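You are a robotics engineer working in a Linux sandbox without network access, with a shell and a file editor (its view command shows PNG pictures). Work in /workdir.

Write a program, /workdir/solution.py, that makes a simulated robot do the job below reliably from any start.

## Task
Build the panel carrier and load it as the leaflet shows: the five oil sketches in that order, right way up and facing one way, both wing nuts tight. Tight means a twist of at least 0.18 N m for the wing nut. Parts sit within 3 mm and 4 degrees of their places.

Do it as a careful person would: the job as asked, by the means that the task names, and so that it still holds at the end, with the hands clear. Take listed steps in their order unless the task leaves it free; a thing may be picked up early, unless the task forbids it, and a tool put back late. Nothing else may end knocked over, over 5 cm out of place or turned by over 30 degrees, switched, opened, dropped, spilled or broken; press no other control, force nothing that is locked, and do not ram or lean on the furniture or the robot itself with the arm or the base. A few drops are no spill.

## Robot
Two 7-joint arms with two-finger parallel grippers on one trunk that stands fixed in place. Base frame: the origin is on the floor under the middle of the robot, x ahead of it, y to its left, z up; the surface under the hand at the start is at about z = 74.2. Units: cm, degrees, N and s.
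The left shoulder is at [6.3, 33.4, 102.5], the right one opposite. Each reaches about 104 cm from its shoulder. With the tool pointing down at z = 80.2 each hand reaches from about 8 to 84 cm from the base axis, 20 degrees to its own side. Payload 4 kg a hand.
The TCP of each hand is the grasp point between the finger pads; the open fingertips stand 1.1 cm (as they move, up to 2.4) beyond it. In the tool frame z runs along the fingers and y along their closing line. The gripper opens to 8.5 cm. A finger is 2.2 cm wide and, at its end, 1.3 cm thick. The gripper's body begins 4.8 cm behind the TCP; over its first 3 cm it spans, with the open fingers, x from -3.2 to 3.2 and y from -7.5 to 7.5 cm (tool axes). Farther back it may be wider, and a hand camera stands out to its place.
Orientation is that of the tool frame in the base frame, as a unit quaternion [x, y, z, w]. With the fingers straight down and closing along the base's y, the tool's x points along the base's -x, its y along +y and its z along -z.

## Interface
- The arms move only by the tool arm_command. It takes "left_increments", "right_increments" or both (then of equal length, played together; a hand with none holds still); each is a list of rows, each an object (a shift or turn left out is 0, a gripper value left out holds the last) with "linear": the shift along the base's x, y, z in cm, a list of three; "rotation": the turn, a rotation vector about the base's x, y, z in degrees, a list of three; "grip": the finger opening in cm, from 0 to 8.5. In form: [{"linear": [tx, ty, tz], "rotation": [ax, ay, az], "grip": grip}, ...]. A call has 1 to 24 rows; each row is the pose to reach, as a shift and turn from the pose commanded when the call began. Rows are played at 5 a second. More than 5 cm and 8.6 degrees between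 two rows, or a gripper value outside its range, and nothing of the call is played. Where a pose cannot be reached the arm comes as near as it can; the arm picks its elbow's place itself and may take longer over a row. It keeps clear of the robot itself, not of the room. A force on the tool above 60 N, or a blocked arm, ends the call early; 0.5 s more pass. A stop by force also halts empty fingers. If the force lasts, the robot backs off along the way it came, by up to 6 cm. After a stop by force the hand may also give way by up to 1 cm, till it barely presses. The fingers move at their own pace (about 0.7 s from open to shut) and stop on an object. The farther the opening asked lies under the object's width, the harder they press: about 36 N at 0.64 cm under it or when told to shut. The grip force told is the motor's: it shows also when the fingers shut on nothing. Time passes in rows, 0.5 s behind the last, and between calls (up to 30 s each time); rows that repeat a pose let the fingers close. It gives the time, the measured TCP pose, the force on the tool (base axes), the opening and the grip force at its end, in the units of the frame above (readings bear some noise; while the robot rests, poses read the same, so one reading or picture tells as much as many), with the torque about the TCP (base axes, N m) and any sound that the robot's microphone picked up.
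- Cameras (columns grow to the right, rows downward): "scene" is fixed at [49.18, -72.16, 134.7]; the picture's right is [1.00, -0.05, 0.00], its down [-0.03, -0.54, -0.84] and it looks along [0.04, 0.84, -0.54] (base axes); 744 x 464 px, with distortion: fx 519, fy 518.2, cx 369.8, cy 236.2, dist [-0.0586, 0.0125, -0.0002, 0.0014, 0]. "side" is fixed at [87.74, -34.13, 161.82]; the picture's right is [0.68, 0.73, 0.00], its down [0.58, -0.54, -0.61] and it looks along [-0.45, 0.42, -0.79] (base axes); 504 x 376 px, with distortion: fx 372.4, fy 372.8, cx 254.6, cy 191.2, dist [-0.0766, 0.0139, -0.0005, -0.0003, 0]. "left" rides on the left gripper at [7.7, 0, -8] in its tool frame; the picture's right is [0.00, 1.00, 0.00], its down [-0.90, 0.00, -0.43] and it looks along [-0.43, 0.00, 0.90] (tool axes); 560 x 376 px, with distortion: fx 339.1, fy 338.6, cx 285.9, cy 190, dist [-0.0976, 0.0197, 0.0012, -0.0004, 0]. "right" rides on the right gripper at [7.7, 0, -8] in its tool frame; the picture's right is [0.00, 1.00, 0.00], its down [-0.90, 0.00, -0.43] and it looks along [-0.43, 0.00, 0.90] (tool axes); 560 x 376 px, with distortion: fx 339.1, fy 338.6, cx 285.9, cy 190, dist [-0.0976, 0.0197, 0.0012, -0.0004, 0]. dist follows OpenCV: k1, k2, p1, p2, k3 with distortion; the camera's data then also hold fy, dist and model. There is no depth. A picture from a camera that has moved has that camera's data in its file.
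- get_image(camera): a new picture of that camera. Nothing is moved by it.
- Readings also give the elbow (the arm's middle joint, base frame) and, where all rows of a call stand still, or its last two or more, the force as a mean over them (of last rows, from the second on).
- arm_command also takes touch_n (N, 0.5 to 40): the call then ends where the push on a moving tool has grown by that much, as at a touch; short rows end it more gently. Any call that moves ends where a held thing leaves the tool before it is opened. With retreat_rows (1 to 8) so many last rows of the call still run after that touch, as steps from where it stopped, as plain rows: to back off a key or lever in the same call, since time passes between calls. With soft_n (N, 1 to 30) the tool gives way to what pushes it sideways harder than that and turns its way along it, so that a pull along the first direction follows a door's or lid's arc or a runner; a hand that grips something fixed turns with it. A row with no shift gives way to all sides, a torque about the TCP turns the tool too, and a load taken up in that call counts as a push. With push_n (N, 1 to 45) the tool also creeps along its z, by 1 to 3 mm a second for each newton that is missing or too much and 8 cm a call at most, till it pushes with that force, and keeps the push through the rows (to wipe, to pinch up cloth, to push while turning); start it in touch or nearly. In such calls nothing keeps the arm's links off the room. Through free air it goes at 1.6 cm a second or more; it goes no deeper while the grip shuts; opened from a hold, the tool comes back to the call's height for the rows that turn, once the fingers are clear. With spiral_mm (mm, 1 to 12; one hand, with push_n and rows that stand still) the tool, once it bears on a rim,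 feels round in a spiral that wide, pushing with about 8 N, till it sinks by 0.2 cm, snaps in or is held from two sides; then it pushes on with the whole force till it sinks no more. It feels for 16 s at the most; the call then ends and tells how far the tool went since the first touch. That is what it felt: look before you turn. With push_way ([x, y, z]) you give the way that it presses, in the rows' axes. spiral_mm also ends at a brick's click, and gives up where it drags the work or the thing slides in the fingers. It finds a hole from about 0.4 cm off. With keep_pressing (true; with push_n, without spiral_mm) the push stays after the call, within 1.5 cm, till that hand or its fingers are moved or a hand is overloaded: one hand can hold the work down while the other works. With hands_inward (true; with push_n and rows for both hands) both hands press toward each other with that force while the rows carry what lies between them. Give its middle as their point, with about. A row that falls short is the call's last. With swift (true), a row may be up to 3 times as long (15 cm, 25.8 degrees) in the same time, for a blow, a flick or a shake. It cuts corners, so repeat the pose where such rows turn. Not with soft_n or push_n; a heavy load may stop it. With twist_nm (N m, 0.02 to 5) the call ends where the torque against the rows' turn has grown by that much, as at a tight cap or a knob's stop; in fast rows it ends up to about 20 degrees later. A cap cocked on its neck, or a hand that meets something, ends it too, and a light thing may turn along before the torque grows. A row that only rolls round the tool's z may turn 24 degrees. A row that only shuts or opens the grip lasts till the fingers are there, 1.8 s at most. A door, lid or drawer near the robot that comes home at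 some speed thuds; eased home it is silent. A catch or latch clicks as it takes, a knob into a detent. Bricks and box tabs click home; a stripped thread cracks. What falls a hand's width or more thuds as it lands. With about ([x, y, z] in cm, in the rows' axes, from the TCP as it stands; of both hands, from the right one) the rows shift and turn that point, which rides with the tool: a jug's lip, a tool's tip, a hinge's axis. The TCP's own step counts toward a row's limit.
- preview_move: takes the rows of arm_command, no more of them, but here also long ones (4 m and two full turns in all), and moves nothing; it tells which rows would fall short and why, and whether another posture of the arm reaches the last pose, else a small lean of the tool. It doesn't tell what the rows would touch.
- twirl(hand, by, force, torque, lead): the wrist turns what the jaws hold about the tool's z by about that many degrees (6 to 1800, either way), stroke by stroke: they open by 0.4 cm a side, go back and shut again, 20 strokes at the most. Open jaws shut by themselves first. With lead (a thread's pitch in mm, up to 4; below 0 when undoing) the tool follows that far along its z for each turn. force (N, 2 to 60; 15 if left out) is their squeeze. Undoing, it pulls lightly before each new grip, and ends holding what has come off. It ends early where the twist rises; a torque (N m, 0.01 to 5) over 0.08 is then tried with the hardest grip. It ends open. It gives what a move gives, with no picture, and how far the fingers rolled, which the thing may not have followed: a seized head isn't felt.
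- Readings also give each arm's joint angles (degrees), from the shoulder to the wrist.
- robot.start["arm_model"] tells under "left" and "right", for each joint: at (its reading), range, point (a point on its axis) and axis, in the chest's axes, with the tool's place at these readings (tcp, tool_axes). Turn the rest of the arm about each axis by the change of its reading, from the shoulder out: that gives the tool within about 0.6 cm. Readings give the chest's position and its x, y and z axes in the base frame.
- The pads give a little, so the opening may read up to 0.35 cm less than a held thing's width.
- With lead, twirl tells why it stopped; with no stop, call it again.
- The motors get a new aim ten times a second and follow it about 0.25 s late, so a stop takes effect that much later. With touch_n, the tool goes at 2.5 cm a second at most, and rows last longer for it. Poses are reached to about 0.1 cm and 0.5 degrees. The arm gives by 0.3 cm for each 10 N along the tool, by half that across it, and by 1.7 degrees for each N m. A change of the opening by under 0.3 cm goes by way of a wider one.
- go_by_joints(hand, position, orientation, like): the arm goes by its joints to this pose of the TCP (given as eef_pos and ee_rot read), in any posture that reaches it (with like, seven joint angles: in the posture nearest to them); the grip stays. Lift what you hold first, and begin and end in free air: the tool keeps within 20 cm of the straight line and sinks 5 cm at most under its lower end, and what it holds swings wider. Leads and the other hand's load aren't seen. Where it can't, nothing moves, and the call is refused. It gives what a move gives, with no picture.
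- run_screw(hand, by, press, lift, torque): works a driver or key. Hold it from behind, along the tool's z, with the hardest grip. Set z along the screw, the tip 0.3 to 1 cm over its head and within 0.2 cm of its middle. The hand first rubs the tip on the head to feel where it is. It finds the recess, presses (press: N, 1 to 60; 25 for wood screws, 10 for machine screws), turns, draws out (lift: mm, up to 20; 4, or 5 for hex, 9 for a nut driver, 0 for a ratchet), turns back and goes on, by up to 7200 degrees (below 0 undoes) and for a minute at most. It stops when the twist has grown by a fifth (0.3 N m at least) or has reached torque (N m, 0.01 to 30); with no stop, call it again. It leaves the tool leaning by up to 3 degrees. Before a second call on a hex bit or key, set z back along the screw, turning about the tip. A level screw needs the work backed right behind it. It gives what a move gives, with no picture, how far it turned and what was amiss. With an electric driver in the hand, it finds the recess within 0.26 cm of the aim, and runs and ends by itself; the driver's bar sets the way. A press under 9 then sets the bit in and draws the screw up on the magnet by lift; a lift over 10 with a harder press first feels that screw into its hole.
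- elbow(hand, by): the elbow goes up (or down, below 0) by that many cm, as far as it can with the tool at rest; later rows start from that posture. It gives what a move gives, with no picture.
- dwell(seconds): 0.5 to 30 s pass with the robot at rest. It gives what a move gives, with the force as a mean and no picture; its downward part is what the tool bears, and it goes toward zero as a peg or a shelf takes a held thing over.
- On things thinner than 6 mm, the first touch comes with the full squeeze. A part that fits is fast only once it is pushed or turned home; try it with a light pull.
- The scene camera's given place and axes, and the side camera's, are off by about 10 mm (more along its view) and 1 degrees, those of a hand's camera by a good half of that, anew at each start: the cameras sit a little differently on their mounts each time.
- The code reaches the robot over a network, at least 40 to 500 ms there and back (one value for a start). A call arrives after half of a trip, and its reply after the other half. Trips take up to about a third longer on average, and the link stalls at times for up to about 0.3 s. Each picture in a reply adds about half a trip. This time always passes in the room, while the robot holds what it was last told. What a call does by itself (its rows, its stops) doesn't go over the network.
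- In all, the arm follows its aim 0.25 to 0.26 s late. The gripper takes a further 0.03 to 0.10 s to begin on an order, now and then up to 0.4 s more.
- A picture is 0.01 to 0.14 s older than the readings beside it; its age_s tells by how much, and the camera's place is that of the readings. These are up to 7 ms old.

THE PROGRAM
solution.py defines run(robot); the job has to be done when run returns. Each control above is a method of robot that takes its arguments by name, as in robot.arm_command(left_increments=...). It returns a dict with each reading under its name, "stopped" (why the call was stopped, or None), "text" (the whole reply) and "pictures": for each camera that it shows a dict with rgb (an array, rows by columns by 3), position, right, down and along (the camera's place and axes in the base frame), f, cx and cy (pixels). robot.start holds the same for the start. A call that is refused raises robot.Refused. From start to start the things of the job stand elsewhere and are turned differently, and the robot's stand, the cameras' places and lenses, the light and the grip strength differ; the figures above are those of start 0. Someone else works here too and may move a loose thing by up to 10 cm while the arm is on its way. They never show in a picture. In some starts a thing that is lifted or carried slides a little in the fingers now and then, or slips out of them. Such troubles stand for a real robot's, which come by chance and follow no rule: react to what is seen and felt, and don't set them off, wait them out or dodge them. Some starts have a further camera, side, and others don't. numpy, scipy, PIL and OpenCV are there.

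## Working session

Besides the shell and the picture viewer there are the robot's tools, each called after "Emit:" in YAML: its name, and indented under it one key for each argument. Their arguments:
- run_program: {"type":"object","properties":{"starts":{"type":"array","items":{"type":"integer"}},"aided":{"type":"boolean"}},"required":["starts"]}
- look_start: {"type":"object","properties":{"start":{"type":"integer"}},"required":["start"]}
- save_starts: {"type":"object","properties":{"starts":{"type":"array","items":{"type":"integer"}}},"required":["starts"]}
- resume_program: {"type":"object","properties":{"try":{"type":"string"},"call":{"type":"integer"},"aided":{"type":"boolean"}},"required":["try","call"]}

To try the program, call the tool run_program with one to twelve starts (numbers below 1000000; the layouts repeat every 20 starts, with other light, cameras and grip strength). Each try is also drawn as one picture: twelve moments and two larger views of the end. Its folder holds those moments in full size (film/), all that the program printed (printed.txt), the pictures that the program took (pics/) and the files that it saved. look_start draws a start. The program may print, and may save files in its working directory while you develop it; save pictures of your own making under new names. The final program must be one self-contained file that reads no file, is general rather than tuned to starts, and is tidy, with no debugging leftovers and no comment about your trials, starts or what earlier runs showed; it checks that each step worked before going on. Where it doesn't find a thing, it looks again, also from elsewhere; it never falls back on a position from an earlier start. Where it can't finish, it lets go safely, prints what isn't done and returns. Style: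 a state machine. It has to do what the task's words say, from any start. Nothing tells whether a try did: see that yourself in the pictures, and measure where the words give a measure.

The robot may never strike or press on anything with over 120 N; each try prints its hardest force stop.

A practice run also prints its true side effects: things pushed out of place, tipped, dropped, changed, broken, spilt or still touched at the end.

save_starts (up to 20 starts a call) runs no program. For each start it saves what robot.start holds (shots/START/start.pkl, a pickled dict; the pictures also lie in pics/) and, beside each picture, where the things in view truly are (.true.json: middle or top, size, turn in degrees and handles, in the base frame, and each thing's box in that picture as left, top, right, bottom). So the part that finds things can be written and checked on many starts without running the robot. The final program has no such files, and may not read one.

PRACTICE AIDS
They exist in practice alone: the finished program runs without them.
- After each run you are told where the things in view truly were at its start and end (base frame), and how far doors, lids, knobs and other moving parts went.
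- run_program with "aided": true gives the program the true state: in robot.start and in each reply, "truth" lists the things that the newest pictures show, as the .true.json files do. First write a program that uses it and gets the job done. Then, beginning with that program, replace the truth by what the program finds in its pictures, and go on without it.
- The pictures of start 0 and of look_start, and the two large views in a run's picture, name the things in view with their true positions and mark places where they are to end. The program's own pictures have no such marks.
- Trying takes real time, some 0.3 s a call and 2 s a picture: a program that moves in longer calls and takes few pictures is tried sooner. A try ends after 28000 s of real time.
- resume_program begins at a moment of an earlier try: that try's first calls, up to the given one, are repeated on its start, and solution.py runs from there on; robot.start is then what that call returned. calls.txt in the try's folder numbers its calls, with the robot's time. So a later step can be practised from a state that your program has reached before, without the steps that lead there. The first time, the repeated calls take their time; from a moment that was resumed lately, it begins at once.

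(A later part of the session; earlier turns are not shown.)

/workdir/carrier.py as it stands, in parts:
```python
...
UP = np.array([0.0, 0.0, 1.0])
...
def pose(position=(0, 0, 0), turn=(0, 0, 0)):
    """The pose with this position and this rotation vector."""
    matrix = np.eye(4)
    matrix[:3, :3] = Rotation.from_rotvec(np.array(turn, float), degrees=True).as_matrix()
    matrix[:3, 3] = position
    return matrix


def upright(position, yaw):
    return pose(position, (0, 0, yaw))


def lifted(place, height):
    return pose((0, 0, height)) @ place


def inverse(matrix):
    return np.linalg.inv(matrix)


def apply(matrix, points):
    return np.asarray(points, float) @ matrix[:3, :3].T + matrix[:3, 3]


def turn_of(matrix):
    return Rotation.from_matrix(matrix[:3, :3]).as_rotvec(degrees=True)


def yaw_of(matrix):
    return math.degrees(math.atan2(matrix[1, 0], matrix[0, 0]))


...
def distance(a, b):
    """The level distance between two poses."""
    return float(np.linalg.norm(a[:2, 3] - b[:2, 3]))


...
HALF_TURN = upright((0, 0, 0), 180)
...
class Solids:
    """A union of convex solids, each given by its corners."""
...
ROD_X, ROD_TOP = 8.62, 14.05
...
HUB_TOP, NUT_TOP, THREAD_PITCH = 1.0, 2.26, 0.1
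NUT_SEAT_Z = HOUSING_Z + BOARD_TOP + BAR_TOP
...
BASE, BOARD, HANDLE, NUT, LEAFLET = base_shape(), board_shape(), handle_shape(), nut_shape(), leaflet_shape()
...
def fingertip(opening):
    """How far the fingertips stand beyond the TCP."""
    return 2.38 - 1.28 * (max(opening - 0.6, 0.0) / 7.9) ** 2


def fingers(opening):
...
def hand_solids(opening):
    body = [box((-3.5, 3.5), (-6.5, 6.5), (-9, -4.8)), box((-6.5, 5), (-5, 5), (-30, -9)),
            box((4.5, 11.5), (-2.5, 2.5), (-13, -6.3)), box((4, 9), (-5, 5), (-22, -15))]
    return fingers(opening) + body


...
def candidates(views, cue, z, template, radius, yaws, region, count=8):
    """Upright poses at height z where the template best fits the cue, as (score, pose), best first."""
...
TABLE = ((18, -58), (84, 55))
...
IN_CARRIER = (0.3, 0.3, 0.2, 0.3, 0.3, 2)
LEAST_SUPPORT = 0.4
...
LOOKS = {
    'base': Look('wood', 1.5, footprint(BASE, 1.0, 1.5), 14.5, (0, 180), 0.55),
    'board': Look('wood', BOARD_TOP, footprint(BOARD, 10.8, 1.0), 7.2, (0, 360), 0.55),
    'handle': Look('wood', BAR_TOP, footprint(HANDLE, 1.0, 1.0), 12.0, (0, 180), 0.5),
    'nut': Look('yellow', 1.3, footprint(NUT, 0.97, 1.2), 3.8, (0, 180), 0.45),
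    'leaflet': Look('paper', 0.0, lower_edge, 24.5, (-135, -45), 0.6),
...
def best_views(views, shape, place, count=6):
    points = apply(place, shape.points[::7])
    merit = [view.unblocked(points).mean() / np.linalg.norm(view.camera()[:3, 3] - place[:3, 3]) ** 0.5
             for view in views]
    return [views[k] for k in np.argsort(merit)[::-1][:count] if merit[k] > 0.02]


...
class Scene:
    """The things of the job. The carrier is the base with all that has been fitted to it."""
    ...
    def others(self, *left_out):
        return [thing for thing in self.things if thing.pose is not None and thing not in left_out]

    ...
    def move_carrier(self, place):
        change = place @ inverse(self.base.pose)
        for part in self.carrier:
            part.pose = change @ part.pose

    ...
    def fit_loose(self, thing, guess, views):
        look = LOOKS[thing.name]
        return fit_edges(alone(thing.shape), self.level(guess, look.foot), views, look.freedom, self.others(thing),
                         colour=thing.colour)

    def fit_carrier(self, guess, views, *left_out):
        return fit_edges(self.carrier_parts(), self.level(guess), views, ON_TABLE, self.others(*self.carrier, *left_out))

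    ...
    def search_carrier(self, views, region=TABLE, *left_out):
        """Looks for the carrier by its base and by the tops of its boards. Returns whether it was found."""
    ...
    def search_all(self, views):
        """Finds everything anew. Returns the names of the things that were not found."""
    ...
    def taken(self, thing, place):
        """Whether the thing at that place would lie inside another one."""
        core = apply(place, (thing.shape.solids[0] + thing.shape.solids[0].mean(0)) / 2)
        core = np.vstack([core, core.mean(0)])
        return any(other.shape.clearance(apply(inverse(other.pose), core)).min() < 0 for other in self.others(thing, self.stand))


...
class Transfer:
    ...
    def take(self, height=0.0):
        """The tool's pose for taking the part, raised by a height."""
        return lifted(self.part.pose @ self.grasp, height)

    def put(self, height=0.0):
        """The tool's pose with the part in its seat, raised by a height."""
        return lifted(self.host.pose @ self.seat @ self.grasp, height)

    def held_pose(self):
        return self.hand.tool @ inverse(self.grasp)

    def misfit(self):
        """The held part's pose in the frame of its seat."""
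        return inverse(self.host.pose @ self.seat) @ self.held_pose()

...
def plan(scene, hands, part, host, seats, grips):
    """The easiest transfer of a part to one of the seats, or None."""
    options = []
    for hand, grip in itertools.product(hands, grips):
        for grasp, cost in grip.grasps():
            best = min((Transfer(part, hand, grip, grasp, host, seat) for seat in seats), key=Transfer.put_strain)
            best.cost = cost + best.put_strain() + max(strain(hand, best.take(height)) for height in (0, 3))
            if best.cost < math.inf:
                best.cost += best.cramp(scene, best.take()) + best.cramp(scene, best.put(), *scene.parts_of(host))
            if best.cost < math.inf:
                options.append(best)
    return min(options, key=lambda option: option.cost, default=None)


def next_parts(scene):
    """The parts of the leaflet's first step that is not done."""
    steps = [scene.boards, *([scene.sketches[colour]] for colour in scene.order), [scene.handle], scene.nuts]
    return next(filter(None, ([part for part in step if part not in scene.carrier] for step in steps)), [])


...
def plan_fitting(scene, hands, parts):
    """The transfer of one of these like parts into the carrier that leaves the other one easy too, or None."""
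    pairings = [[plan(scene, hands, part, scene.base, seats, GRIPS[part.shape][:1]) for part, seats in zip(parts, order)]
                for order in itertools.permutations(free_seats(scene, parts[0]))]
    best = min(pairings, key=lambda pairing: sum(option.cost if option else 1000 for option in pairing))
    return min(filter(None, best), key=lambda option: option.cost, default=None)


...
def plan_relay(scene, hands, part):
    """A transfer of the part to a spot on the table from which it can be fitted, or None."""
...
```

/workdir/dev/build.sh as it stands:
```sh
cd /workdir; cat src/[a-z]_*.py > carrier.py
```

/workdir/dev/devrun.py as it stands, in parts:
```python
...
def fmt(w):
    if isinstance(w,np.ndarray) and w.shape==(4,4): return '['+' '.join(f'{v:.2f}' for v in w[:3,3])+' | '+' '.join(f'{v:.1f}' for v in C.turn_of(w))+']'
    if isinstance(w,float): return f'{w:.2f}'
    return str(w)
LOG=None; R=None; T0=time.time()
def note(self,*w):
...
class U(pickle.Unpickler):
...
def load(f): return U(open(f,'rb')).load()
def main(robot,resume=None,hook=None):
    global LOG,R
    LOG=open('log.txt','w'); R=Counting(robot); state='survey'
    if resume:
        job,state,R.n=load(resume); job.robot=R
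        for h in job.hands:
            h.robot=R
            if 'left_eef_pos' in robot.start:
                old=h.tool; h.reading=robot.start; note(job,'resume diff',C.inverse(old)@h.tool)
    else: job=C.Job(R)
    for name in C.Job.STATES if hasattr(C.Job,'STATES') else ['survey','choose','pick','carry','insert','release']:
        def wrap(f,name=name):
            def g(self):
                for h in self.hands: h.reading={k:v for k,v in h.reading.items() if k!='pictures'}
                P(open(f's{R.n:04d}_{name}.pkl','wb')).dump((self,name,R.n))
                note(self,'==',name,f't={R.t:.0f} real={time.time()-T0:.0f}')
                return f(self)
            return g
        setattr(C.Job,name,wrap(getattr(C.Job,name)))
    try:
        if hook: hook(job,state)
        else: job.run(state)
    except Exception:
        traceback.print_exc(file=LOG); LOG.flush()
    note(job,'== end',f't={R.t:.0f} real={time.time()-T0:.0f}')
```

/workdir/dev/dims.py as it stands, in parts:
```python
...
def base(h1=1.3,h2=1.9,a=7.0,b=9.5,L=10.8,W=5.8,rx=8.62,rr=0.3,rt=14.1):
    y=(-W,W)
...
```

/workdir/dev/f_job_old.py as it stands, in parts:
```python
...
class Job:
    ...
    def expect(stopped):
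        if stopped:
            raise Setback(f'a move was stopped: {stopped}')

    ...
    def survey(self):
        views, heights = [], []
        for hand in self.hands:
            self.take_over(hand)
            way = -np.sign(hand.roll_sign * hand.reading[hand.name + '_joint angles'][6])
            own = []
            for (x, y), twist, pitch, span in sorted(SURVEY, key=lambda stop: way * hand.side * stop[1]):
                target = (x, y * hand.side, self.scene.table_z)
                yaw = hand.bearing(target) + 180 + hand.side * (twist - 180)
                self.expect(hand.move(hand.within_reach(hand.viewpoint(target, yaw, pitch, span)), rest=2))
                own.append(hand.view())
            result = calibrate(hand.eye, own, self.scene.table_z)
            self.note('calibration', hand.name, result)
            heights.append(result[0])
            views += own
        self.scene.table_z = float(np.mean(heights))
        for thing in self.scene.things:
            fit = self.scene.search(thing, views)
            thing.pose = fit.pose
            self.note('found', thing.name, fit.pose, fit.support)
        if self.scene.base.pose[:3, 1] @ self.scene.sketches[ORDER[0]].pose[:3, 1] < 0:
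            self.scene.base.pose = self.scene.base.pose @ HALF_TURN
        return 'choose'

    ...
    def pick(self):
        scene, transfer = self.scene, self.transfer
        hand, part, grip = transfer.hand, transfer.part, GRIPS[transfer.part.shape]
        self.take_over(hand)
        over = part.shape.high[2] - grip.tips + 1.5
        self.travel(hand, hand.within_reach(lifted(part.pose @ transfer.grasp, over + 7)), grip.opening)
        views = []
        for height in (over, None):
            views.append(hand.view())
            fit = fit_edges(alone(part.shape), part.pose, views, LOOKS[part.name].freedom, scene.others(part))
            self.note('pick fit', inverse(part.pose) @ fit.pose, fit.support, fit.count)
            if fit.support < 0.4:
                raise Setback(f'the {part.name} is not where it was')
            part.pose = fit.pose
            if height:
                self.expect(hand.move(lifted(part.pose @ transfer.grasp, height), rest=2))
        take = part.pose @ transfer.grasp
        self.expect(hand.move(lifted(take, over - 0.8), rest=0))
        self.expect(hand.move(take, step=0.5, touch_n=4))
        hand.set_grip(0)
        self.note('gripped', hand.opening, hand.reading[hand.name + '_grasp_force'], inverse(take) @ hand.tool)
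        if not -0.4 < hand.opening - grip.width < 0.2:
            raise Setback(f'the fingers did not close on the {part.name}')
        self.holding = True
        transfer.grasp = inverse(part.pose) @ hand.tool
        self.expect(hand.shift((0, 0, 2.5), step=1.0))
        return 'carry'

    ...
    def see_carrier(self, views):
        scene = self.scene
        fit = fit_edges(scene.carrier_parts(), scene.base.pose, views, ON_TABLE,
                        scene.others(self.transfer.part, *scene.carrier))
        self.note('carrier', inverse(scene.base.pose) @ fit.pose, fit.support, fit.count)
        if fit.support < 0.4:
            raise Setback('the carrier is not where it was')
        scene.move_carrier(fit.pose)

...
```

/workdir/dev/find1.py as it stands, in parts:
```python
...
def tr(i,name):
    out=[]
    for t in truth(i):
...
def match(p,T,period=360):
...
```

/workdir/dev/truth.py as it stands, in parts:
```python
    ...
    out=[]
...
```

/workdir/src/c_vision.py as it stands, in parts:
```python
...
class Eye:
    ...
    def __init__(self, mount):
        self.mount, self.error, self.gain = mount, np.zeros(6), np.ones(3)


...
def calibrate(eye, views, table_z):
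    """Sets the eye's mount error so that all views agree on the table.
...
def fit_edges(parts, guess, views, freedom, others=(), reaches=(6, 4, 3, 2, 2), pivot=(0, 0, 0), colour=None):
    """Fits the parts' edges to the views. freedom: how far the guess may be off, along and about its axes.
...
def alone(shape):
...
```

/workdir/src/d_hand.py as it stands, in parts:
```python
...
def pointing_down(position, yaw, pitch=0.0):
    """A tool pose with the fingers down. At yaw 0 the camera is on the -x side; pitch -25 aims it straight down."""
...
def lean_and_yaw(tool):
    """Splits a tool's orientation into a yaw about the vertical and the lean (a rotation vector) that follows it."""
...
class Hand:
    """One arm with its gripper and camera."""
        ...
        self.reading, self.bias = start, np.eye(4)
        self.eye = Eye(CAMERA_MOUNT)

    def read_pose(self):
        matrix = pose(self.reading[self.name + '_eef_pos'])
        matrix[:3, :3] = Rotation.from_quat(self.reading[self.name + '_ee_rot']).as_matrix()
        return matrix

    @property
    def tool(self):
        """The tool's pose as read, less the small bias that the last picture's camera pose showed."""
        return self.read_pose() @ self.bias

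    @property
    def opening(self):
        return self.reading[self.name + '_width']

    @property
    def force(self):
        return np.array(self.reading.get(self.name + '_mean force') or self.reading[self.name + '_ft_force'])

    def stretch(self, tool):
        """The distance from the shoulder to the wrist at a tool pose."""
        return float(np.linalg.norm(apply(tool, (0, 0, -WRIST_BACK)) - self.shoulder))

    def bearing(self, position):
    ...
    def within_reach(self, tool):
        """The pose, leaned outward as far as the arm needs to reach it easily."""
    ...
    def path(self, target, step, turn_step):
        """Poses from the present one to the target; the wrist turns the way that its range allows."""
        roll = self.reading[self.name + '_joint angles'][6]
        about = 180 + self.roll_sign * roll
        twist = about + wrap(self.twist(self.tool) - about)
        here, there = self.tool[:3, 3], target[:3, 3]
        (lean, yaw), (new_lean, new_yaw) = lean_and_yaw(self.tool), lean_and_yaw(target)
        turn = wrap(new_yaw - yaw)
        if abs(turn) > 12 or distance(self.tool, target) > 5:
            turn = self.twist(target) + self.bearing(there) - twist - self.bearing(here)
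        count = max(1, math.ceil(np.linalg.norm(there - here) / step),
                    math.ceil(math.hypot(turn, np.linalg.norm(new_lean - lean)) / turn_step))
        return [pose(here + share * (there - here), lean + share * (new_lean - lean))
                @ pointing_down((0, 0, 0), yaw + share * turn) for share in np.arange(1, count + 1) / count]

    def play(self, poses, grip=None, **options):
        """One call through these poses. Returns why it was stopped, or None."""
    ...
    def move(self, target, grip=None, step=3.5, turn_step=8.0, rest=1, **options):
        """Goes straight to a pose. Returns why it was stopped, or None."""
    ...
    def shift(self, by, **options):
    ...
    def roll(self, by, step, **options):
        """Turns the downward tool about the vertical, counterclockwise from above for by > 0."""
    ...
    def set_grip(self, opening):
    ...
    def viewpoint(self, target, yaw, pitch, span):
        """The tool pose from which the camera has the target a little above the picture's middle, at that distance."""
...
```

```bash
cd /workdir; cat > src/g_job.py <<'EOF'


# ---------------------------------------------------------------- the job

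ORDER = ('purple', 'blue', 'green', 'yellow', 'red')
# (point on the table, twist, pitch, distance) for the left hand; the right one takes the mirror image.
SURVEY = [((54, 14), 40, -3, 47), ((44, 30), 100, -25, 44), ((46, 14), 140, 5, 32), ((50, 16), 180, -25, 45),
          ((44, 26), 220, 0, 32), ((46, 6), 260, -25, 44), ((52, 24), 320, -10, 36)]
PARKED = np.array([32.0, 55.0, 110.0])
SOCKET, SOCKET_TIPS, SOCKET_LAG = 1.2, 1.45, 21.0
TIGHT = 0.26
MOST_SETBACKS = 8


class Setback(Exception):
    """A step did not work out; the thing, if one is named, has to be looked for again."""

    def __init__(self, reason, thing=None):
        super().__init__(reason)
        self.thing = thing


class Job:
    """The state machine: each state is a method that returns the name of the next one."""

    def __init__(self, robot):
        self.robot = robot
        self.hands = [Hand(robot, name) for name in ('right', 'left')]
        self.scene = Scene(74.2)
        self.scene.order = ORDER
        self.hand, self.transfer, self.holding = self.hands[0], None, False
        self.tight, self.strokes = [], 0
        self.missing, self.setbacks, self.surveys = None, 0, 0

    def run(self, state='survey'):
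        while state:
            try:
                state = getattr(self, state)()
            except (Setback, self.robot.Refused) as trouble:
                print(f'{state}: {trouble}')
                self.note('SETBACK', state, trouble)
                self.missing = getattr(trouble, 'thing', None)
                self.setbacks += 1
                state = 'recover' if self.setbacks <= MOST_SETBACKS else None if state == 'give_up' else 'give_up'

    # ------------------------------------------------------------ moving about

    def use(self, hand):
        """Gets the other hand out of this one's way."""
        for other in self.hands:
            if other is not hand:
                self.park(other)
        self.hand = hand

    def park(self, hand):
        position = PARKED * (1, hand.side, 1)
        if np.linalg.norm(hand.tool[:3, 3] - position) > 3:
            self.hand = hand
            self.travel(pointing_down(position, hand.bearing(position) + np.clip(hand.wrist, 90, 270)))

    def overhead(self, tool):
        """The pose over this one at which the hand and its load clear everything on the table."""
        scene, load = self.scene, hand_solids(self.hand.opening)
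        held = self.transfer.part if self.holding else None
        if held:
            load.append(apply(inverse(self.transfer.grasp), held.shape.corners))
        tops = [apply(thing.pose, thing.shape.corners)[:, 2].max() for thing in scene.others(scene.leaflet, held)]
        level = max(tops + [scene.table_z + ROD_TOP]) + 2.0
        for _ in range(2):
            tool = self.hand.within_reach(lifted(tool, max(0.0, level - apply(tool, np.vstack(load))[:, 2].min())))
        return tool

    def go(self, target, **options):
        stopped = self.hand.move(target, **options)
        if self.holding and not self.gripping():
            raise Setback(f'the {self.transfer.part.name} left the fingers', self.transfer.part)
        if stopped:
            raise Setback(f'a move was stopped: {stopped}')

    def rise(self):
        top = self.overhead(self.hand.tool)
        if top[2, 3] > self.hand.tool[2, 3] + 0.2:
            self.go(top, rest=0)

    def travel(self, target, grip=None):
        """Goes up, across and, feeling for anything in the way, down to a pose."""
        self.rise()
        top = self.overhead(target)
        high_enough = top[2, 3] < target[2, 3] + 0.2
        self.go(top, grip=grip, rest=2 if high_enough else 0)
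        if not high_enough:
            self.go(target, step=1.0, rest=2, touch_n=8)

    def gripping(self):
        return -0.3 < self.hand.opening - self.transfer.grip.width < 0.2

    # ------------------------------------------------------------ looking

    def look_from(self, target, twist, pitch, span):
        hand = self.hand
        self.travel(self.overhead(hand.viewpoint(target, hand.bearing(target) + twist, pitch, span)))
        return self.view()

    def view(self):
        view = self.hand.view()
        if self.holding:
            load = [apply(inverse(self.transfer.grasp), solid) for solid in self.transfer.part.shape.solids]
            view.fingers = Solids(view.fingers.solids + load)
        return view

    def see_loose(self, part, views):
        fit = self.scene.fit_loose(part, part.pose, views)
        self.note('loose', part.name, inverse(part.pose) @ fit.pose, fit.support, fit.count)
        if fit.support < LEAST_SUPPORT:
            raise Setback(f'the {part.name} is not where it was', part)
        part.pose = fit.pose

    def see_carrier(self, views):
        scene = self.scene
        fit = scene.fit_carrier(scene.base.pose, views, *[self.transfer.part] * self.holding)
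        self.note('carrier', inverse(scene.base.pose) @ fit.pose, fit.support, fit.count)
        if fit.support < LEAST_SUPPORT:
            raise Setback('the carrier is not where it was', scene.base)
        scene.move_carrier(fit.pose)

    def see_held(self):
        """Takes a picture and measures in it how the part lies in the fingers."""
        transfer, view = self.transfer, self.hand.view()
        part, pads = transfer.part, apply(transfer.grasp, (0, 0, 1.5))
        freedom = (0.3, 0.05, 0.03, 0.3, 0.3 if part.shape is NUT else 2, 0.3)
        fit = fit_edges(alone(part.shape), view.tool @ inverse(transfer.grasp), [view], freedom,
                        reaches=(12, 8, 6, 4, 3, 2, 2), pivot=pads, colour=part.colour)
        self.note('held', transfer.grasp @ inverse(view.tool) @ fit.pose, fit.support, fit.count)
        transfer.grasp = inverse(fit.pose) @ view.tool
        view.fingers = Solids(view.fingers.solids + [apply(inverse(transfer.grasp), s) for s in part.shape.solids])
        return view

    # ------------------------------------------------------------ states: finding things

    def survey(self):
        """Looks over the whole table with both hands, each time from slightly different places."""
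        scene, views, heights = self.scene, [], []
        offset = apply(upright((0, 0, 0), 140 * self.surveys), (5 * (self.surveys > 0), 0, 0))
        self.surveys += 1
        for hand in self.hands:
            self.use(hand)
            stops = [((x, y * hand.side, scene.table_z) + offset, 180 + hand.side * (twist - 180), pitch, span)
                     for (x, y), twist, pitch, span in SURVEY]
            own = [self.look_from(*stop) for stop in sorted(stops, key=lambda stop: stop[1], reverse=bool(hand.wrist > 180))]
            views += own
            if not hand.eye.calibrated:
                result = calibrate(hand.eye, own, scene.table_z)
                self.note('calibration', hand.name, result)
                if not result:
                    raise Setback(f'the {hand.name} camera saw too little of the table')
                heights.append(result[0])
                hand.eye.calibrated = True
        if heights:
            scene.table_z = float(np.mean(heights))
        unseen = scene.search_all(views)
        self.note('found', *[(t.name, t.pose) for t in scene.things])
        if unseen:
            raise Setback(f'not found: {", ".join(unseen)}')
        self.choose_front()
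        return 'choose'

    def choose_front(self):
        """Either long side of the empty carrier can be its front; takes the one that is easier to load."""
        scene = self.scene
        if any(part.colour for part in scene.carrier):
            return
        fronts = [scene.base.pose, scene.base.pose @ HALF_TURN]
        costs = []
        for scene.base.pose in fronts:
            plans = [plan_fitting(scene, self.hands, [sketch]) for sketch in scene.sketches.values()]
            costs.append(sum(option.cost if option else 1000 for option in plans))
        scene.base.pose = fronts[np.argmin(costs)]

    def search(self):
        """Looks round the place where the missing thing was last seen."""
        scene, thing = self.scene, self.missing
        centre = np.r_[thing.pose[:2, 3], scene.table_z + 5]
        twists = sorted((70, 140, 220, 290), reverse=bool(self.hand.wrist > 180))
        views = [self.look_from(centre, twist, -15, 36) for twist in twists]
        region = centre[:2] - 16, centre[:2] + 16
        if thing is scene.base:
            if not scene.search_carrier(views, region, *[self.transfer.part] * self.holding):
                raise Setback('the carrier was not found nearby', thing if self.holding else None)
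            return 'carry' if self.holding else 'choose'
        if thing.colour:
            return 'survey'
        place = scene.search(thing, views, region)
        self.note('search', thing.name, thing.pose, place)
        if place is None:
            return 'survey'
        thing.pose = place
        return 'choose'

    # ------------------------------------------------------------ states: fitting a part

    def choose(self):
        scene = self.scene
        if any(nut in scene.carrier and nut not in self.tight for nut in scene.nuts):
            return 'straddle'
        parts = next_parts(scene)
        if not parts:
            return 'finish'
        self.transfer = plan_fitting(scene, self.hands, parts) or plan_relay(scene, self.hands, parts[0])
        if not self.transfer:
            raise Setback(f'no way was found to fit the {parts[0].name}')
        self.note('transfer', self.transfer.part.name, self.transfer.hand.name, self.transfer.part.pose, self.transfer.seat, self.transfer.grasp, self.transfer.cost)
        return 'pick'

    def pick(self):
        transfer = self.transfer
        hand, part, grip = transfer.hand, transfer.part, transfer.grip
        self.use(hand)
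        over = part.shape.high[2] - grip.tips + 1.5
        self.travel(hand.within_reach(transfer.take(over + 7)), grip.opening)
        views = [self.view()]
        self.see_loose(part, views)
        self.go(transfer.take(over), step=1.0, rest=2, touch_n=6)
        views.append(self.view())
        self.see_loose(part, views[1:])
        self.see_loose(part, views)
        self.go(transfer.take(over - 0.8), rest=0)
        if hand.move(transfer.take(), step=0.5, touch_n=4):
            raise Setback(f'the fingers met something beside the {part.name}', part)
        hand.set_grip(0)
        self.note('gripped', hand.opening, hand.reading[hand.name + '_grasp_force'], inverse(transfer.take()) @ hand.tool)
        if not self.gripping():
            raise Setback(f'the fingers did not close on the {part.name}', part)
        self.holding = True
        transfer.grasp = inverse(part.pose) @ hand.tool
        self.go(lifted(hand.tool, 2.5), step=1.0, rest=0)
        return 'carry' if transfer.fitting else 'set_down'

    def carry(self):
        """Takes the part over its seat, looking at the carrier from one side and from there."""
        transfer = self.transfer
        hover = transfer.put(transfer.entry + 0.6)
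        aside = pointing_down((0, 0, 0), lean_and_yaw(hover)[1])[:3, :3] @ transfer.grip.aside
        self.travel(self.overhead(pose(aside) @ hover))
        views = [self.see_held()]
        self.see_carrier(views)
        self.travel(transfer.put(transfer.entry + 0.6))
        views.append(self.see_held())
        self.see_carrier(views)
        return 'start_nut' if transfer.part.shape is NUT else 'insert'

    def enter(self, yaw, push, spiral):
        """Lines the part up and lowers it; where it bears on a rim, feels for the way in."""
        transfer, hand = self.transfer, self.hand
        for _ in range(4):
            seat = transfer.host.pose @ transfer.seat @ upright((0, 0, transfer.entry + 0.25), yaw)
            self.go(seat @ transfer.grasp)
            error = inverse(seat) @ transfer.held_pose()
            self.note('align', error)
            if np.abs(error[:2, 3]).max() < 0.04 and np.abs(turn_of(error)).max() < 0.4:
                break
        stopped = hand.shift((0, 0, -1.2), step=0.15, touch_n=2.5)
        self.note('down', stopped, transfer.misfit(), transfer.entry, hand.force)
        if stopped and self.gripping():
            hand.play([hand.tool] * 4, push_n=push, spiral_mm=spiral, push_way=[0, 0, -1])
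            self.note('spiral', transfer.misfit(), hand.force, hand.reading['stopped'])
        if not self.gripping():
            raise Setback(f'the {transfer.part.name} left the fingers', transfer.part)

    def insert(self):
        transfer, hand = self.transfer, self.hand
        self.enter((0, 0, 0.7, -0.7)[self.setbacks % 4], 6, 3)
        if transfer.misfit()[2, 3] > transfer.entry - 0.5:
            raise Setback(f'the {transfer.part.name} did not go in')
        for yaw in (0, 1, -2, 3, -4):
            if yaw:
                hand.move(lifted(transfer.held_pose(), 0.2) @ upright((0, 0, 0), yaw) @ transfer.grasp)
            stopped = hand.shift((0, 0, -transfer.misfit()[2, 3] - 0.6), step=0.5, touch_n=6)
            self.note('home', stopped, transfer.misfit(), hand.force)
            if transfer.misfit()[2, 3] < 0.25:
                return 'release'
        raise Setback(f'the {transfer.part.name} did not go home')

    def release(self):
        scene, transfer = self.scene, self.transfer
        part = transfer.part
        self.hand.set_grip(0.9 if part.colour else transfer.grip.opening)
        self.holding = False
        part.pose = transfer.host.pose @ transfer.seat
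        if transfer.fitting:
            scene.carrier.append(part)
        self.go(lifted(self.hand.tool, part.shape.high[2] - transfer.grip.tips + 3), step=1.0, rest=2)
        return 'check' if transfer.fitting else 'choose'

    def check(self):
        """Sees that the part sits in its seat."""
        scene, part = self.scene, self.transfer.part
        views = [self.view()]
        self.see_carrier(views)
        fit = fit_edges(alone(part.shape), part.pose, views, IN_CARRIER, scene.others(part), colour=part.colour)
        self.note('check', part.name, inverse(part.pose) @ fit.pose, fit.support, fit.count)
        self.setbacks = 0
        return 'choose'

    def set_down(self):
        """Stands the part on its spot outside the carrier."""
        transfer = self.transfer
        self.travel(transfer.put(transfer.entry + 1.5))
        self.see_held()
        self.enter(0, 4, 3) if transfer.part.colour else self.go(transfer.put(0.8))
        self.hand.shift((0, 0, -transfer.misfit()[2, 3] - 1.0), step=0.2, touch_n=3)
        self.note('set down', transfer.misfit(), self.hand.force)
        return 'release'

    # ------------------------------------------------------------ states: the wing nuts

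    def start_nut(self):
        """Gives the nut its first half turn on the rod, and tries it with a light pull."""
        scene, transfer, hand = self.scene, self.transfer, self.hand
        self.enter(0, 5, 2)
        hand.roll(-180, 10, push_n=4)
        self.note('turned', hand.reading['stopped'], transfer.misfit(), hand.force, hand.torque)
        height = transfer.misfit()[2, 3]
        held = hand.shift((0, 0, 0.8), step=0.1, touch_n=2.5)
        self.note('pull', held, transfer.misfit(), hand.force)
        if not (held and self.gripping()):
            raise Setback('the nut did not take the thread')
        transfer.part.pose = scene.base.pose @ transfer.seat @ upright((0, 0, transfer.entry - 0.15), yaw_of(transfer.misfit()))
        scene.carrier.append(transfer.part)
        self.holding, self.setbacks, self.strokes = False, 0, 0
        hand.set_grip(transfer.grip.opening)
        return 'straddle'

    def loose_nut(self):
        return next(nut for nut in self.scene.nuts if nut in self.scene.carrier and nut not in self.tight)

    def socket_pose(self, nut, height=0.0, turn=0.0):
        """The tool's pose with the fingers on both sides of the wings, and room in the wrist for a stroke."""
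        tool = lifted(nut.pose, height + SOCKET_TIPS + fingertip(SOCKET)) @ pointing_down((0, 0, 0), turn)
        return tool if 160 < self.hand.twist(tool) <= 340 else tool @ HALF_TURN

    def straddle(self):
        """Looks at the carrier and brings the open fingers down over the nut's wings."""
        hand, nut = self.hand, self.loose_nut()
        if distance(hand.tool, nut.pose) > 1:
            self.travel(self.socket_pose(nut, 1.5), 2.4)
        else:
            self.go(lifted(hand.tool, 1.6), grip=2.4, rest=0)
            self.go(self.socket_pose(nut, 1.5), rest=2)
        self.see_carrier([self.view()])
        for turn in (0, 60, -60):
            self.go(self.socket_pose(nut, 1.4, turn))
            if not hand.move(self.socket_pose(nut, 0, turn), step=0.35, touch_n=3):
                hand.set_grip(SOCKET)
                return 'stroke'
            self.go(lifted(hand.tool, 1.0), rest=0)
        raise Setback('the fingers did not get over the wings', self.scene.base)

    def stroke(self):
        """Turns the nut by half a turn, or until it resists."""
        hand, nut = self.hand, self.loose_nut()
        end = max(hand.twist(hand.tool) - 180 - SOCKET_LAG, 40)
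        while (left := hand.twist(hand.tool) - end) > 5:
            stopped = hand.roll(-left, 20 if self.strokes < 7 else 9, twist_nm=0.12)
            self.note('stroke', self.strokes, stopped, inverse(nut.pose) @ hand.tool, hand.force, hand.torque, hand.opening)
            if (stopped or abs(hand.torque[2]) > 0.1) and self.tighten():
                self.tight.append(nut)
                break
        self.strokes += 1
        sunk = min(THREAD_PITCH / 2, nut.pose[2, 3] - self.scene.table_z - NUT_SEAT_Z)
        nut.pose = upright(nut.pose[:3, 3] - sunk * UP, lean_and_yaw(hand.tool)[1] + SOCKET_LAG)
        if nut in self.tight:
            self.go(hand.tool, grip=2.4)
            self.go(lifted(hand.tool, 3), step=1.0)
            self.setbacks = 0
            return 'choose'
        if self.strokes > 40:
            raise Setback('the nut does not come tight')
        if self.strokes % 4 == 0:
            return 'straddle'
        hand.roll(SOCKET_LAG / 3, 8)
        self.go(lifted(hand.tool, 1.4), rest=0)
        hand.roll(hand.twist(self.socket_pose(nut)) - hand.twist(hand.tool), 22)
        self.go(self.socket_pose(nut, 1.3), rest=0)
        return 'straddle' if hand.move(self.socket_pose(nut), step=0.35, touch_n=3) else 'stroke'

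    def tighten(self):
        """Turns on in small steps while the nut resists. Returns whether the twist reached the mark twice."""
        hand, twists = self.hand, []
        while hand.twist(hand.tool) > 15:
            step = 1.5 if twists and twists[-1] > TIGHT else 4
            hand.play([hand.tool @ upright((0, 0, 0), step)] * 3)
            twists.append(abs(hand.torque[2]))
            self.note('step', hand.twist(hand.tool), hand.force, hand.torque, hand.opening)
            if len(twists) > 1 and (min(twists[-2:]) > TIGHT or max(twists[-2:]) < 0.08):
                return twists[-1] > TIGHT
        return False

    # ------------------------------------------------------------ states: trouble, and the end

    def recover(self):
        """Backs out of whatever went wrong, and has the scene looked at again."""
        hand = self.hand
        self.holding = self.holding and self.gripping()
        if not self.holding and self.transfer:
            hand.set_grip(max(hand.opening, self.transfer.grip.opening))
        self.rise()
        if self.missing:
            return 'search'
        if self.holding:
            return 'carry' if self.transfer.fitting else 'set_down'
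        return 'survey'

    def give_up(self):
        """Puts a held part back where it was taken."""
        if self.holding and self.gripping():
            transfer = self.transfer
            transfer.host, transfer.seat = self.scene.table, transfer.part.pose
            self.set_down()
            self.release()
        return 'finish'

    def finish(self):
        scene = self.scene
        undone = [f'{part.name} not fitted' for part in scene.sought if part not in scene.carrier + [scene.leaflet]]
        undone += ['nut not tight' for nut in scene.nuts if nut in scene.carrier and nut not in self.tight]
        print('Not done: ' + ', '.join(undone) if undone else 'The carrier is built and loaded, and both nuts are tight.')
        for hand in sorted(self.hands, key=lambda hand: hand is not self.hand):
            self.park(hand)


def run(robot):
    Job(robot).run()
EOF
python - <<'EOF'
p='/workdir/src/d_hand.py'; s=open(p).read()
s=s.replace("""    def stretch(self, tool):""","""    @property
    def torque(self):
        return np.array(self.reading[self.name + '_wrist_torque'])

    @property
    def wrist(self):
        \"\"\"About the present twist, told by the last joint and so not limited to one turn.\"\"\"
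        return 180 + self.roll_sign * self.reading[self.name + '_joint angles'][6]

    def stretch(self, tool):""")
s=s.replace("""        roll = self.reading[self.name + '_joint angles'][6]
        about = 180 + self.roll_sign * roll
        twist = about + wrap(self.twist(self.tool) - about)
""","""        twist = self.wrist + wrap(self.twist(self.tool) - self.wrist)
""")
open(p,'w').write(s)
p='/workdir/src/c_vision.py'; s=open(p).read()
s=s.replace("self.mount, self.error, self.gain = mount, np.zeros(6), np.ones(3)","self.mount, self.error, self.gain, self.calibrated = mount, np.zeros(6), np.ones(3), False")
open(p,'w').write(s)
p='/workdir/dev/devrun.py'; s=open(p).read()
s=s.replace("for name in C.Job.STATES if hasattr(C.Job,'STATES') else ['survey','choose','pick','carry','insert','release']:","for name in [n for n in STATES if hasattr(C.Job,n)]:")
s=s.replace("def main(","STATES='survey read_leaflet search choose pick carry insert release check set_down start_nut straddle stroke recover give_up finish inspect'.split()\ndef main(")
s=s.replace("    if isinstance(w,float): return f'{w:.2f}'\n","    if isinstance(w,float): return f'{w:.2f}'\n    if isinstance(w,tuple): return '('+' '.join(map(fmt,w))+')'\n")
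open(p,'w').write(s)
EOF
cat > dev/find4.py <<'EOF'
from find1 import *
N={'base':'carrier base','board':'grooved end board','handle':'carrying handle','nut':'wing nut','leaflet':'leaflet'}
for i in map(int,sys.argv[1:]):
    S=pickle.load(open(f'/workdir/dev/sv{i}.pkl','rb')); V=S['left']+S['right']
    sc=Scene(74.2); t0=time.time(); out=[]
    un=sc.search_all(V); t1=time.time()-t0
    for t in sc.things:
        if t is sc.stand: continue
        if t.pose is None: out.append(t.name+' NONE'); continue
        f=sc.fit_loose(t,t.pose,best_views(V,t.shape,t.pose)); p=t.pose@pose((0,9.3*(t.name=='leaflet'),0))
        out.append(f"{t.name[:3]} {f.support:.2f} {match(p,tr(i,N.get(t.name,t.name+' oil sketch')),180 if t.name in('base','handle','nut') else 360)}")
    print(i,round(t1),' | '.join(out),flush=True)
EOF
sh dev/build.sh; cd dev; (timeout 550 python find4.py 0 1 2 3 4 6 8 10 > /tmp/a.txt 2>&1 &  timeout 550 python find4.py 11 12 14 15 16 17 19 > /tmp/b.txt 2>&1; wait); cat /tmp/a.txt /tmp/b.txt
```

```text
0 26 bas 0.74 0.1,-0.1,-0 | boa 0.82 0.0,-0.1,0 | boa 0.80 -0.0,0.0,-0 | han 0.71 0.1,0.0,-0 | lea 0.95  | red 0.90 0.1,0.1,0 | yel 0.70 0.1,0.0,-0 | gre 0.70 0.0,-0.0,0 | blu 0.92 0.1,-0.0,0 | pur 0.71 0.1,0.1,0 | nut 0.84 -0.1,-0.1,0 | nut 0.55 0.1,-0.3,-1
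1 26 bas 0.84 0.0,0.1,0 | boa 0.81 0.1,-0.0,-0 | boa 0.80 -0.1,0.0,0 | han 0.80 0.0,0.0,-0 | lea 0.82 -0.4,-0.2,-0 | red 0.83 -0.0,0.0,0 | yel 0.87 0.0,0.3,0 | gre 0.76 -0.1,0.0,-0 | blu 0.87 -0.0,0.1,0 | pur 0.55 -1.5,0.1,0 | nut 0.77 0.0,0.0,-0 | nut 0.69 0.0,-0.0,-0
2 25 bas 0.85 -0.0,0.1,0 | boa 0.84 -0.1,0.1,-0 | boa 0.77 0.0,-0.1,0 | han 0.81 0.0,0.1,-0 | lea 0.81 0.1,-0.0,-0 | red 0.67 -0.0,0.1,0 | yel 0.90 -0.0,0.0,0 | gre 0.61 -0.0,0.0,0 | blu 0.85 -0.0,0.0,0 | pur 0.67 -0.1,0.1,1 | nut 0.81 -0.0,0.1,0 | nut 0.50 -0.3,0.0,-10
3 25 bas 0.84 -0.2,-0.0,0 | boa 0.91 -0.2,0.1,0 | boa 0.88 0.1,-0.0,-0 | han 0.77 0.1,-0.1,-0 | lea 0.86 0.7,0.0,0 | red 0.70 0.2,0.0,0 | yel 0.90 0.1,0.1,0 | green NONE | blu 0.90 0.1,-0.0,0 | pur 0.67 0.1,0.1,0 | nut 0.81 -0.2,0.0,0 | nut 0.81 -0.1,0.1,0
4 26 bas 0.81 -0.0,0.0,-0 | boa 0.91 -0.1,-0.1,-0 | boa 0.82 0.0,-0.0,0 | han 0.72 -0.0,0.2,-0 | lea 0.85 -0.0,0.5,-0 | red 0.85 0.0,0.1,0 | yel 0.96 -0.0,0.1,0 | gre 0.77 -0.0,0.1,-0 | blu 0.93 0.0,0.1,0 | pur 0.76 0.0,0.1,0 | nut 0.78 0.1,0.0,0 | nut 0.75 0.0,0.1,-1
6 27 bas 0.73 -0.0,-0.1,-0 | boa 0.80 -0.1,-0.0,0 | boa 0.73 0.0,0.0,0 | han 0.74 -0.1,-0.1,0 | lea 0.82 -0.2,-0.1,-0 | red 0.59 -0.0,-0.1,-0 | yel 0.54 -0.2,0.0,-0 | green NONE | blu 0.71 -0.1,-0.1,-0 | pur 0.56 -0.0,-0.1,-0 | nut 0.75 0.1,0.1,1 | nut 0.72 -0.1,-0.1,1
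8 28 bas 0.79 0.0,-0.0,-0 | boa 0.82 0.0,-0.0,-0 | boa 0.80 -0.0,0.1,0 | han 0.75 -0.1,-0.0,-0 | lea 0.87  | red 0.77 0.1,0.1,0 | yel 0.77 0.0,0.1,0 | gre 0.69 0.0,0.0,0 | blu 0.87 0.1,0.2,0 | pur 0.67 0.1,0.0,0 | nut 0.71 -0.1,-0.0,-0 | nut 0.71 -0.0,0.1,0
10 27 bas 0.85 -0.2,0.1,-0 | boa 0.91 0.0,-0.1,-0 | boa 0.91 -0.0,0.1,-0 | han 0.76 -0.1,-0.0,-1 | lea 0.85 -0.5,-0.2,-0 | red 0.86 -0.1,0.0,0 | yel 0.67 -0.3,-0.1,-1 | gre 0.74 -0.2,-0.0,0 | blu 0.94 -0.3,0.2,-2 | pur 0.80 -0.2,0.1,1 | nut 0.79 0.2,-0.1,-1 | nut 0.55 -0.2,-0.1,1
11 27 bas 0.79 0.1,0.2,0 | boa 0.88 0.1,0.0,1 | boa 0.85 -0.1,-0.1,-0 | han 0.78 0.2,-0.0,1 | lea 0.86  | red 0.89 -0.0,0.2,0 | yel 0.67 -0.0,0.2,-0 | gre 0.74 0.1,0.2,0 | blu 0.94 0.0,0.2,0 | pur 0.41 0.0,0.3,0 | nut 0.75 0.1,0.1,-1 | nut 0.52 0.1,-0.1,1
12 20 bas 0.85 0.1,-0.0,0 | boa 0.83 -0.0,0.1,-0 | boa 0.80 0.0,-0.0,-0 | han 0.81 0.0,-0.0,0 | lea 0.69 -0.3,0.0,0 | red 0.74 -0.0,-0.1,-0 | yel 0.89 -0.0,-0.0,-0 | green NONE | blu 0.88 -0.0,-0.1,-0 | pur 0.69 -0.0,-0.1,-0 | nut 0.85 0.0,0.1,1 | nut 0.76 0.0,0.1,0
14 20 bas 0.84 0.0,0.1,-0 | boa 0.93 -0.1,-0.1,0 | boa 0.78 0.1,0.1,-0 | han 0.83 0.0,0.2,0 | lea 0.73 -0.2,-0.1,-0 | red 0.66 -0.0,-0.2,0 | yel 0.67 -0.7,-0.2,0 | gre 0.58 -0.1,-0.1,1 | blu 0.78 -0.1,-0.2,0 | pur 0.61 -0.1,-0.1,0 | nut 0.84 -0.1,-0.1,0 | nut 0.82 0.1,-0.1,-1
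15 28 bas 0.84 0.0,-0.1,0 | boa 0.88 0.2,0.0,0 | boa 0.83 -0.1,-0.0,-0 | han 0.76 0.0,-0.1,0 | lea 0.84  | red 0.91 -0.1,0.1,-0 | yel 0.80 -0.1,0.1,-1 | gre 0.82 -0.1,0.2,-0 | blu 0.92 -0.1,0.0,-0 | pur 0.83 -0.0,0.2,-0 | nut 0.82 -0.1,0.1,-0 | nut 0.79 -0.1,0.0,0
16 24 bas 0.81 0.1,0.1,-0 | boa 0.89 0.2,-0.0,-0 | boa 0.88 -0.1,-0.1,0 | han 0.73 0.1,0.1,0 | lea 0.72 -1.7,0.1,-0 | red 0.87 0.0,0.1,-0 | yel 0.76 0.0,0.0,-0 | gre 0.68 0.0,0.1,-0 | blu 0.89 0.1,0.2,0 | pur 0.72 0.1,0.2,0 | nut 0.72 0.2,-0.0,1 | nut 0.52 -0.1,-0.0,-16
17 26 bas 0.81 0.1,0.0,-0 | boa 0.87 0.1,-0.1,-0 | boa 0.85 -0.1,0.0,0 | han 0.73 -0.0,-0.1,0 | lea 0.84  | red 0.86 0.0,0.2,-2 | yel 0.87 0.0,-0.1,0 | gre 0.82 0.1,0.1,0 | blu 0.93 0.1,-0.0,0 | pur 0.79 0.1,-0.0,-0 | nut 0.67 0.1,-0.0,-1 | nut 0.68 -0.1,-0.0,1
19 29 bas 0.74 0.1,0.0,-0 | boa 0.88 -0.2,-0.0,0 | boa 0.86 0.1,-0.0,0 | han 0.82 -0.1,-0.1,-0 | lea 0.80 -0.6,0.3,0 | red 0.60 -0.0,0.1,-0 | yel 0.72 -0.0,0.2,-1 | gre 0.62 -0.0,0.2,-0 | blu 0.84 -0.0,0.2,-0 | pur 0.40 -0.1,0.5,-0 | nut 0.69 0.2,-0.1,-1 | nut 0.70 0.2,0.0,-0
```

```bash
cd /workdir/dev; cat > find5.py <<'EOF'
from find1 import *
for i in map(int,sys.argv[2:]):
    S=pickle.load(open(f'/workdir/dev/sv{i}.pkl','rb')); V=S['left']+S['right']
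    sc=Scene(74.2)
    for c in sys.argv[1].split(','):
        t=sc.sketches[c]; look=LOOKS[c]; out=[]
        for score,place in candidates(V,look.cue,74.8+look.level,look.template,look.radius,look.yaws,TABLE,count=4):
            place=sc.level(place,look.foot); f=sc.fit_loose(t,place,best_views(V,t.shape,place))
            T=tr(i,c+' oil sketch')
            out.append(f"{score:.2f} [{match(place,T)}] {f.support:.2f} [{match(f.pose,T)}]")
        print(i,c,' | '.join(out))
EOF
python find5.py green,purple,yellow 3 6 12 1 14 19 11
```

```text
3 green 0.63 [0.4,0.0,-179] 0.39 [0.2,0.1,-180] | 0.51 [X] 0.21 [X] | 0.49 [X] 0.24 [X] | 0.41 [X] 0.20 [X]
3 purple 0.69 [0.1,0.1,2] 0.53 [0.1,0.1,0] | 0.55 [X] 0.30 [X] | 0.55 [X] 0.29 [X] | 0.50 [X] 0.20 [X]
3 yellow 0.82 [-0.1,0.0,-2] 0.83 [0.1,0.1,0] | 0.68 [X] 0.39 [X] | 0.66 [X] 0.44 [X] | 0.61 [X] 0.35 [X]
6 green 0.71 [-0.1,-0.1,180] 0.31 [-0.1,-0.1,180] | 0.56 [X] 0.20 [X] | 0.50 [X] 0.20 [X] | 0.39 [X] 0.18 [X]
6 purple 0.79 [-0.3,-0.2,180] 0.37 [-0.0,-0.1,180] | 0.62 [X] 0.22 [X] | 0.58 [X] 0.25 [X] | 0.48 [X] 0.15 [X]
6 yellow 0.78 [-1.1,0.1,-0] 0.50 [-0.2,0.0,-0] | 0.73 [X] 0.30 [X] | 0.72 [X] 0.26 [X] | 0.65 [1.8,0.1,-4] 0.36 [1.6,0.0,-1]
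12 green 0.80 [-0.1,-0.1,180] 0.39 [-0.0,-0.1,180] | 0.56 [X] 0.20 [X] | 0.55 [X] 0.23 [X] | 0.48 [X] 0.14 [X]
12 purple 0.74 [0.0,-0.1,180] 0.59 [-0.0,0.0,180] | 0.56 [X] 0.31 [X] | 0.54 [X] 0.35 [X] | 0.45 [X] 0.24 [X]
12 yellow 0.88 [-0.6,-0.1,-0] 0.84 [-0.0,-0.0,-0] | 0.72 [X] 0.41 [X] | 0.65 [X] 0.44 [1.4,-0.0,0] | 0.58 [X] 0.27 [X]
1 green 0.68 [-0.3,-0.0,-179] 0.70 [-0.1,0.0,180] | 0.59 [X] 0.32 [X] | 0.54 [X] 0.42 [X] | 0.54 [X] 0.32 [X]
1 purple 0.72 [-1.4,0.1,1] 0.42 [-1.5,0.1,0] | 0.61 [1.3,0.2,1] 0.40 [1.2,0.2,0] | 0.61 [X] 0.38 [X] | 0.58 [X] 0.18 [X]
1 yellow 0.84 [-0.6,0.0,1] 0.56 [0.0,0.3,0] | 0.68 [X] 0.35 [X] | 0.67 [X] 0.39 [X] | 0.65 [X] 0.13 [X]
14 green 0.69 [-1.1,-0.1,-1] 0.43 [-0.1,-0.1,0] | 0.58 [X] 0.19 [X] | 0.57 [1.6,-0.2,-177] 0.28 [X] | 0.47 [X] 0.29 [X]
14 purple 0.69 [-0.6,-0.2,179] 0.44 [-0.1,-0.1,-180] | 0.55 [X] 0.22 [X] | 0.55 [X] 0.27 [X] | 0.46 [X] 0.20 [X]
14 yellow 0.83 [-1.3,0.0,-1] 0.44 [-0.7,-0.2,0] | 0.70 [X] 0.42 [X] | 0.67 [1.5,-0.1,-1] 0.44 [0.7,-0.2,0] | 0.63 [X] 0.35 [X]
19 green 0.83 [-0.1,0.1,-0] 0.57 [-0.0,0.2,-0] | 0.70 [X] 0.35 [X] | 0.61 [X] 0.50 [1.6,-0.1,-0] | 0.59 [X] 0.10 [X]
19 purple 0.86 [-0.4,0.1,-0] 0.43 [-0.1,0.5,-0] | 0.69 [X] 0.24 [X] | 0.64 [X] 0.28 [X] | 0.61 [X] 0.05 [X]
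19 yellow 0.90 [-0.5,0.0,-0] 0.55 [-0.0,0.2,-1] | 0.71 [X] 0.42 [1.8,0.4,-0] | 0.67 [X] 0.10 [X] | 0.66 [X] 0.36 [X]
11 green 0.86 [0.1,0.3,0] 0.65 [0.1,0.2,0] | 0.70 [X] 0.33 [X] | 0.65 [X] 0.43 [1.2,0.2,1] | 0.61 [X] 0.26 [X]
11 purple 0.96 [0.1,0.1,0] 0.70 [0.0,0.3,0] | 0.77 [X] 0.46 [X] | 0.71 [X] 0.43 [X] | 0.64 [X] 0.33 [X]
11 yellow 0.87 [-0.1,-0.3,0] 0.54 [-0.0,0.2,-0] | 0.76 [X] 0.13 [X] | 0.67 [X] 0.07 [X] | 0.66 [X] 0.28 [X]
```

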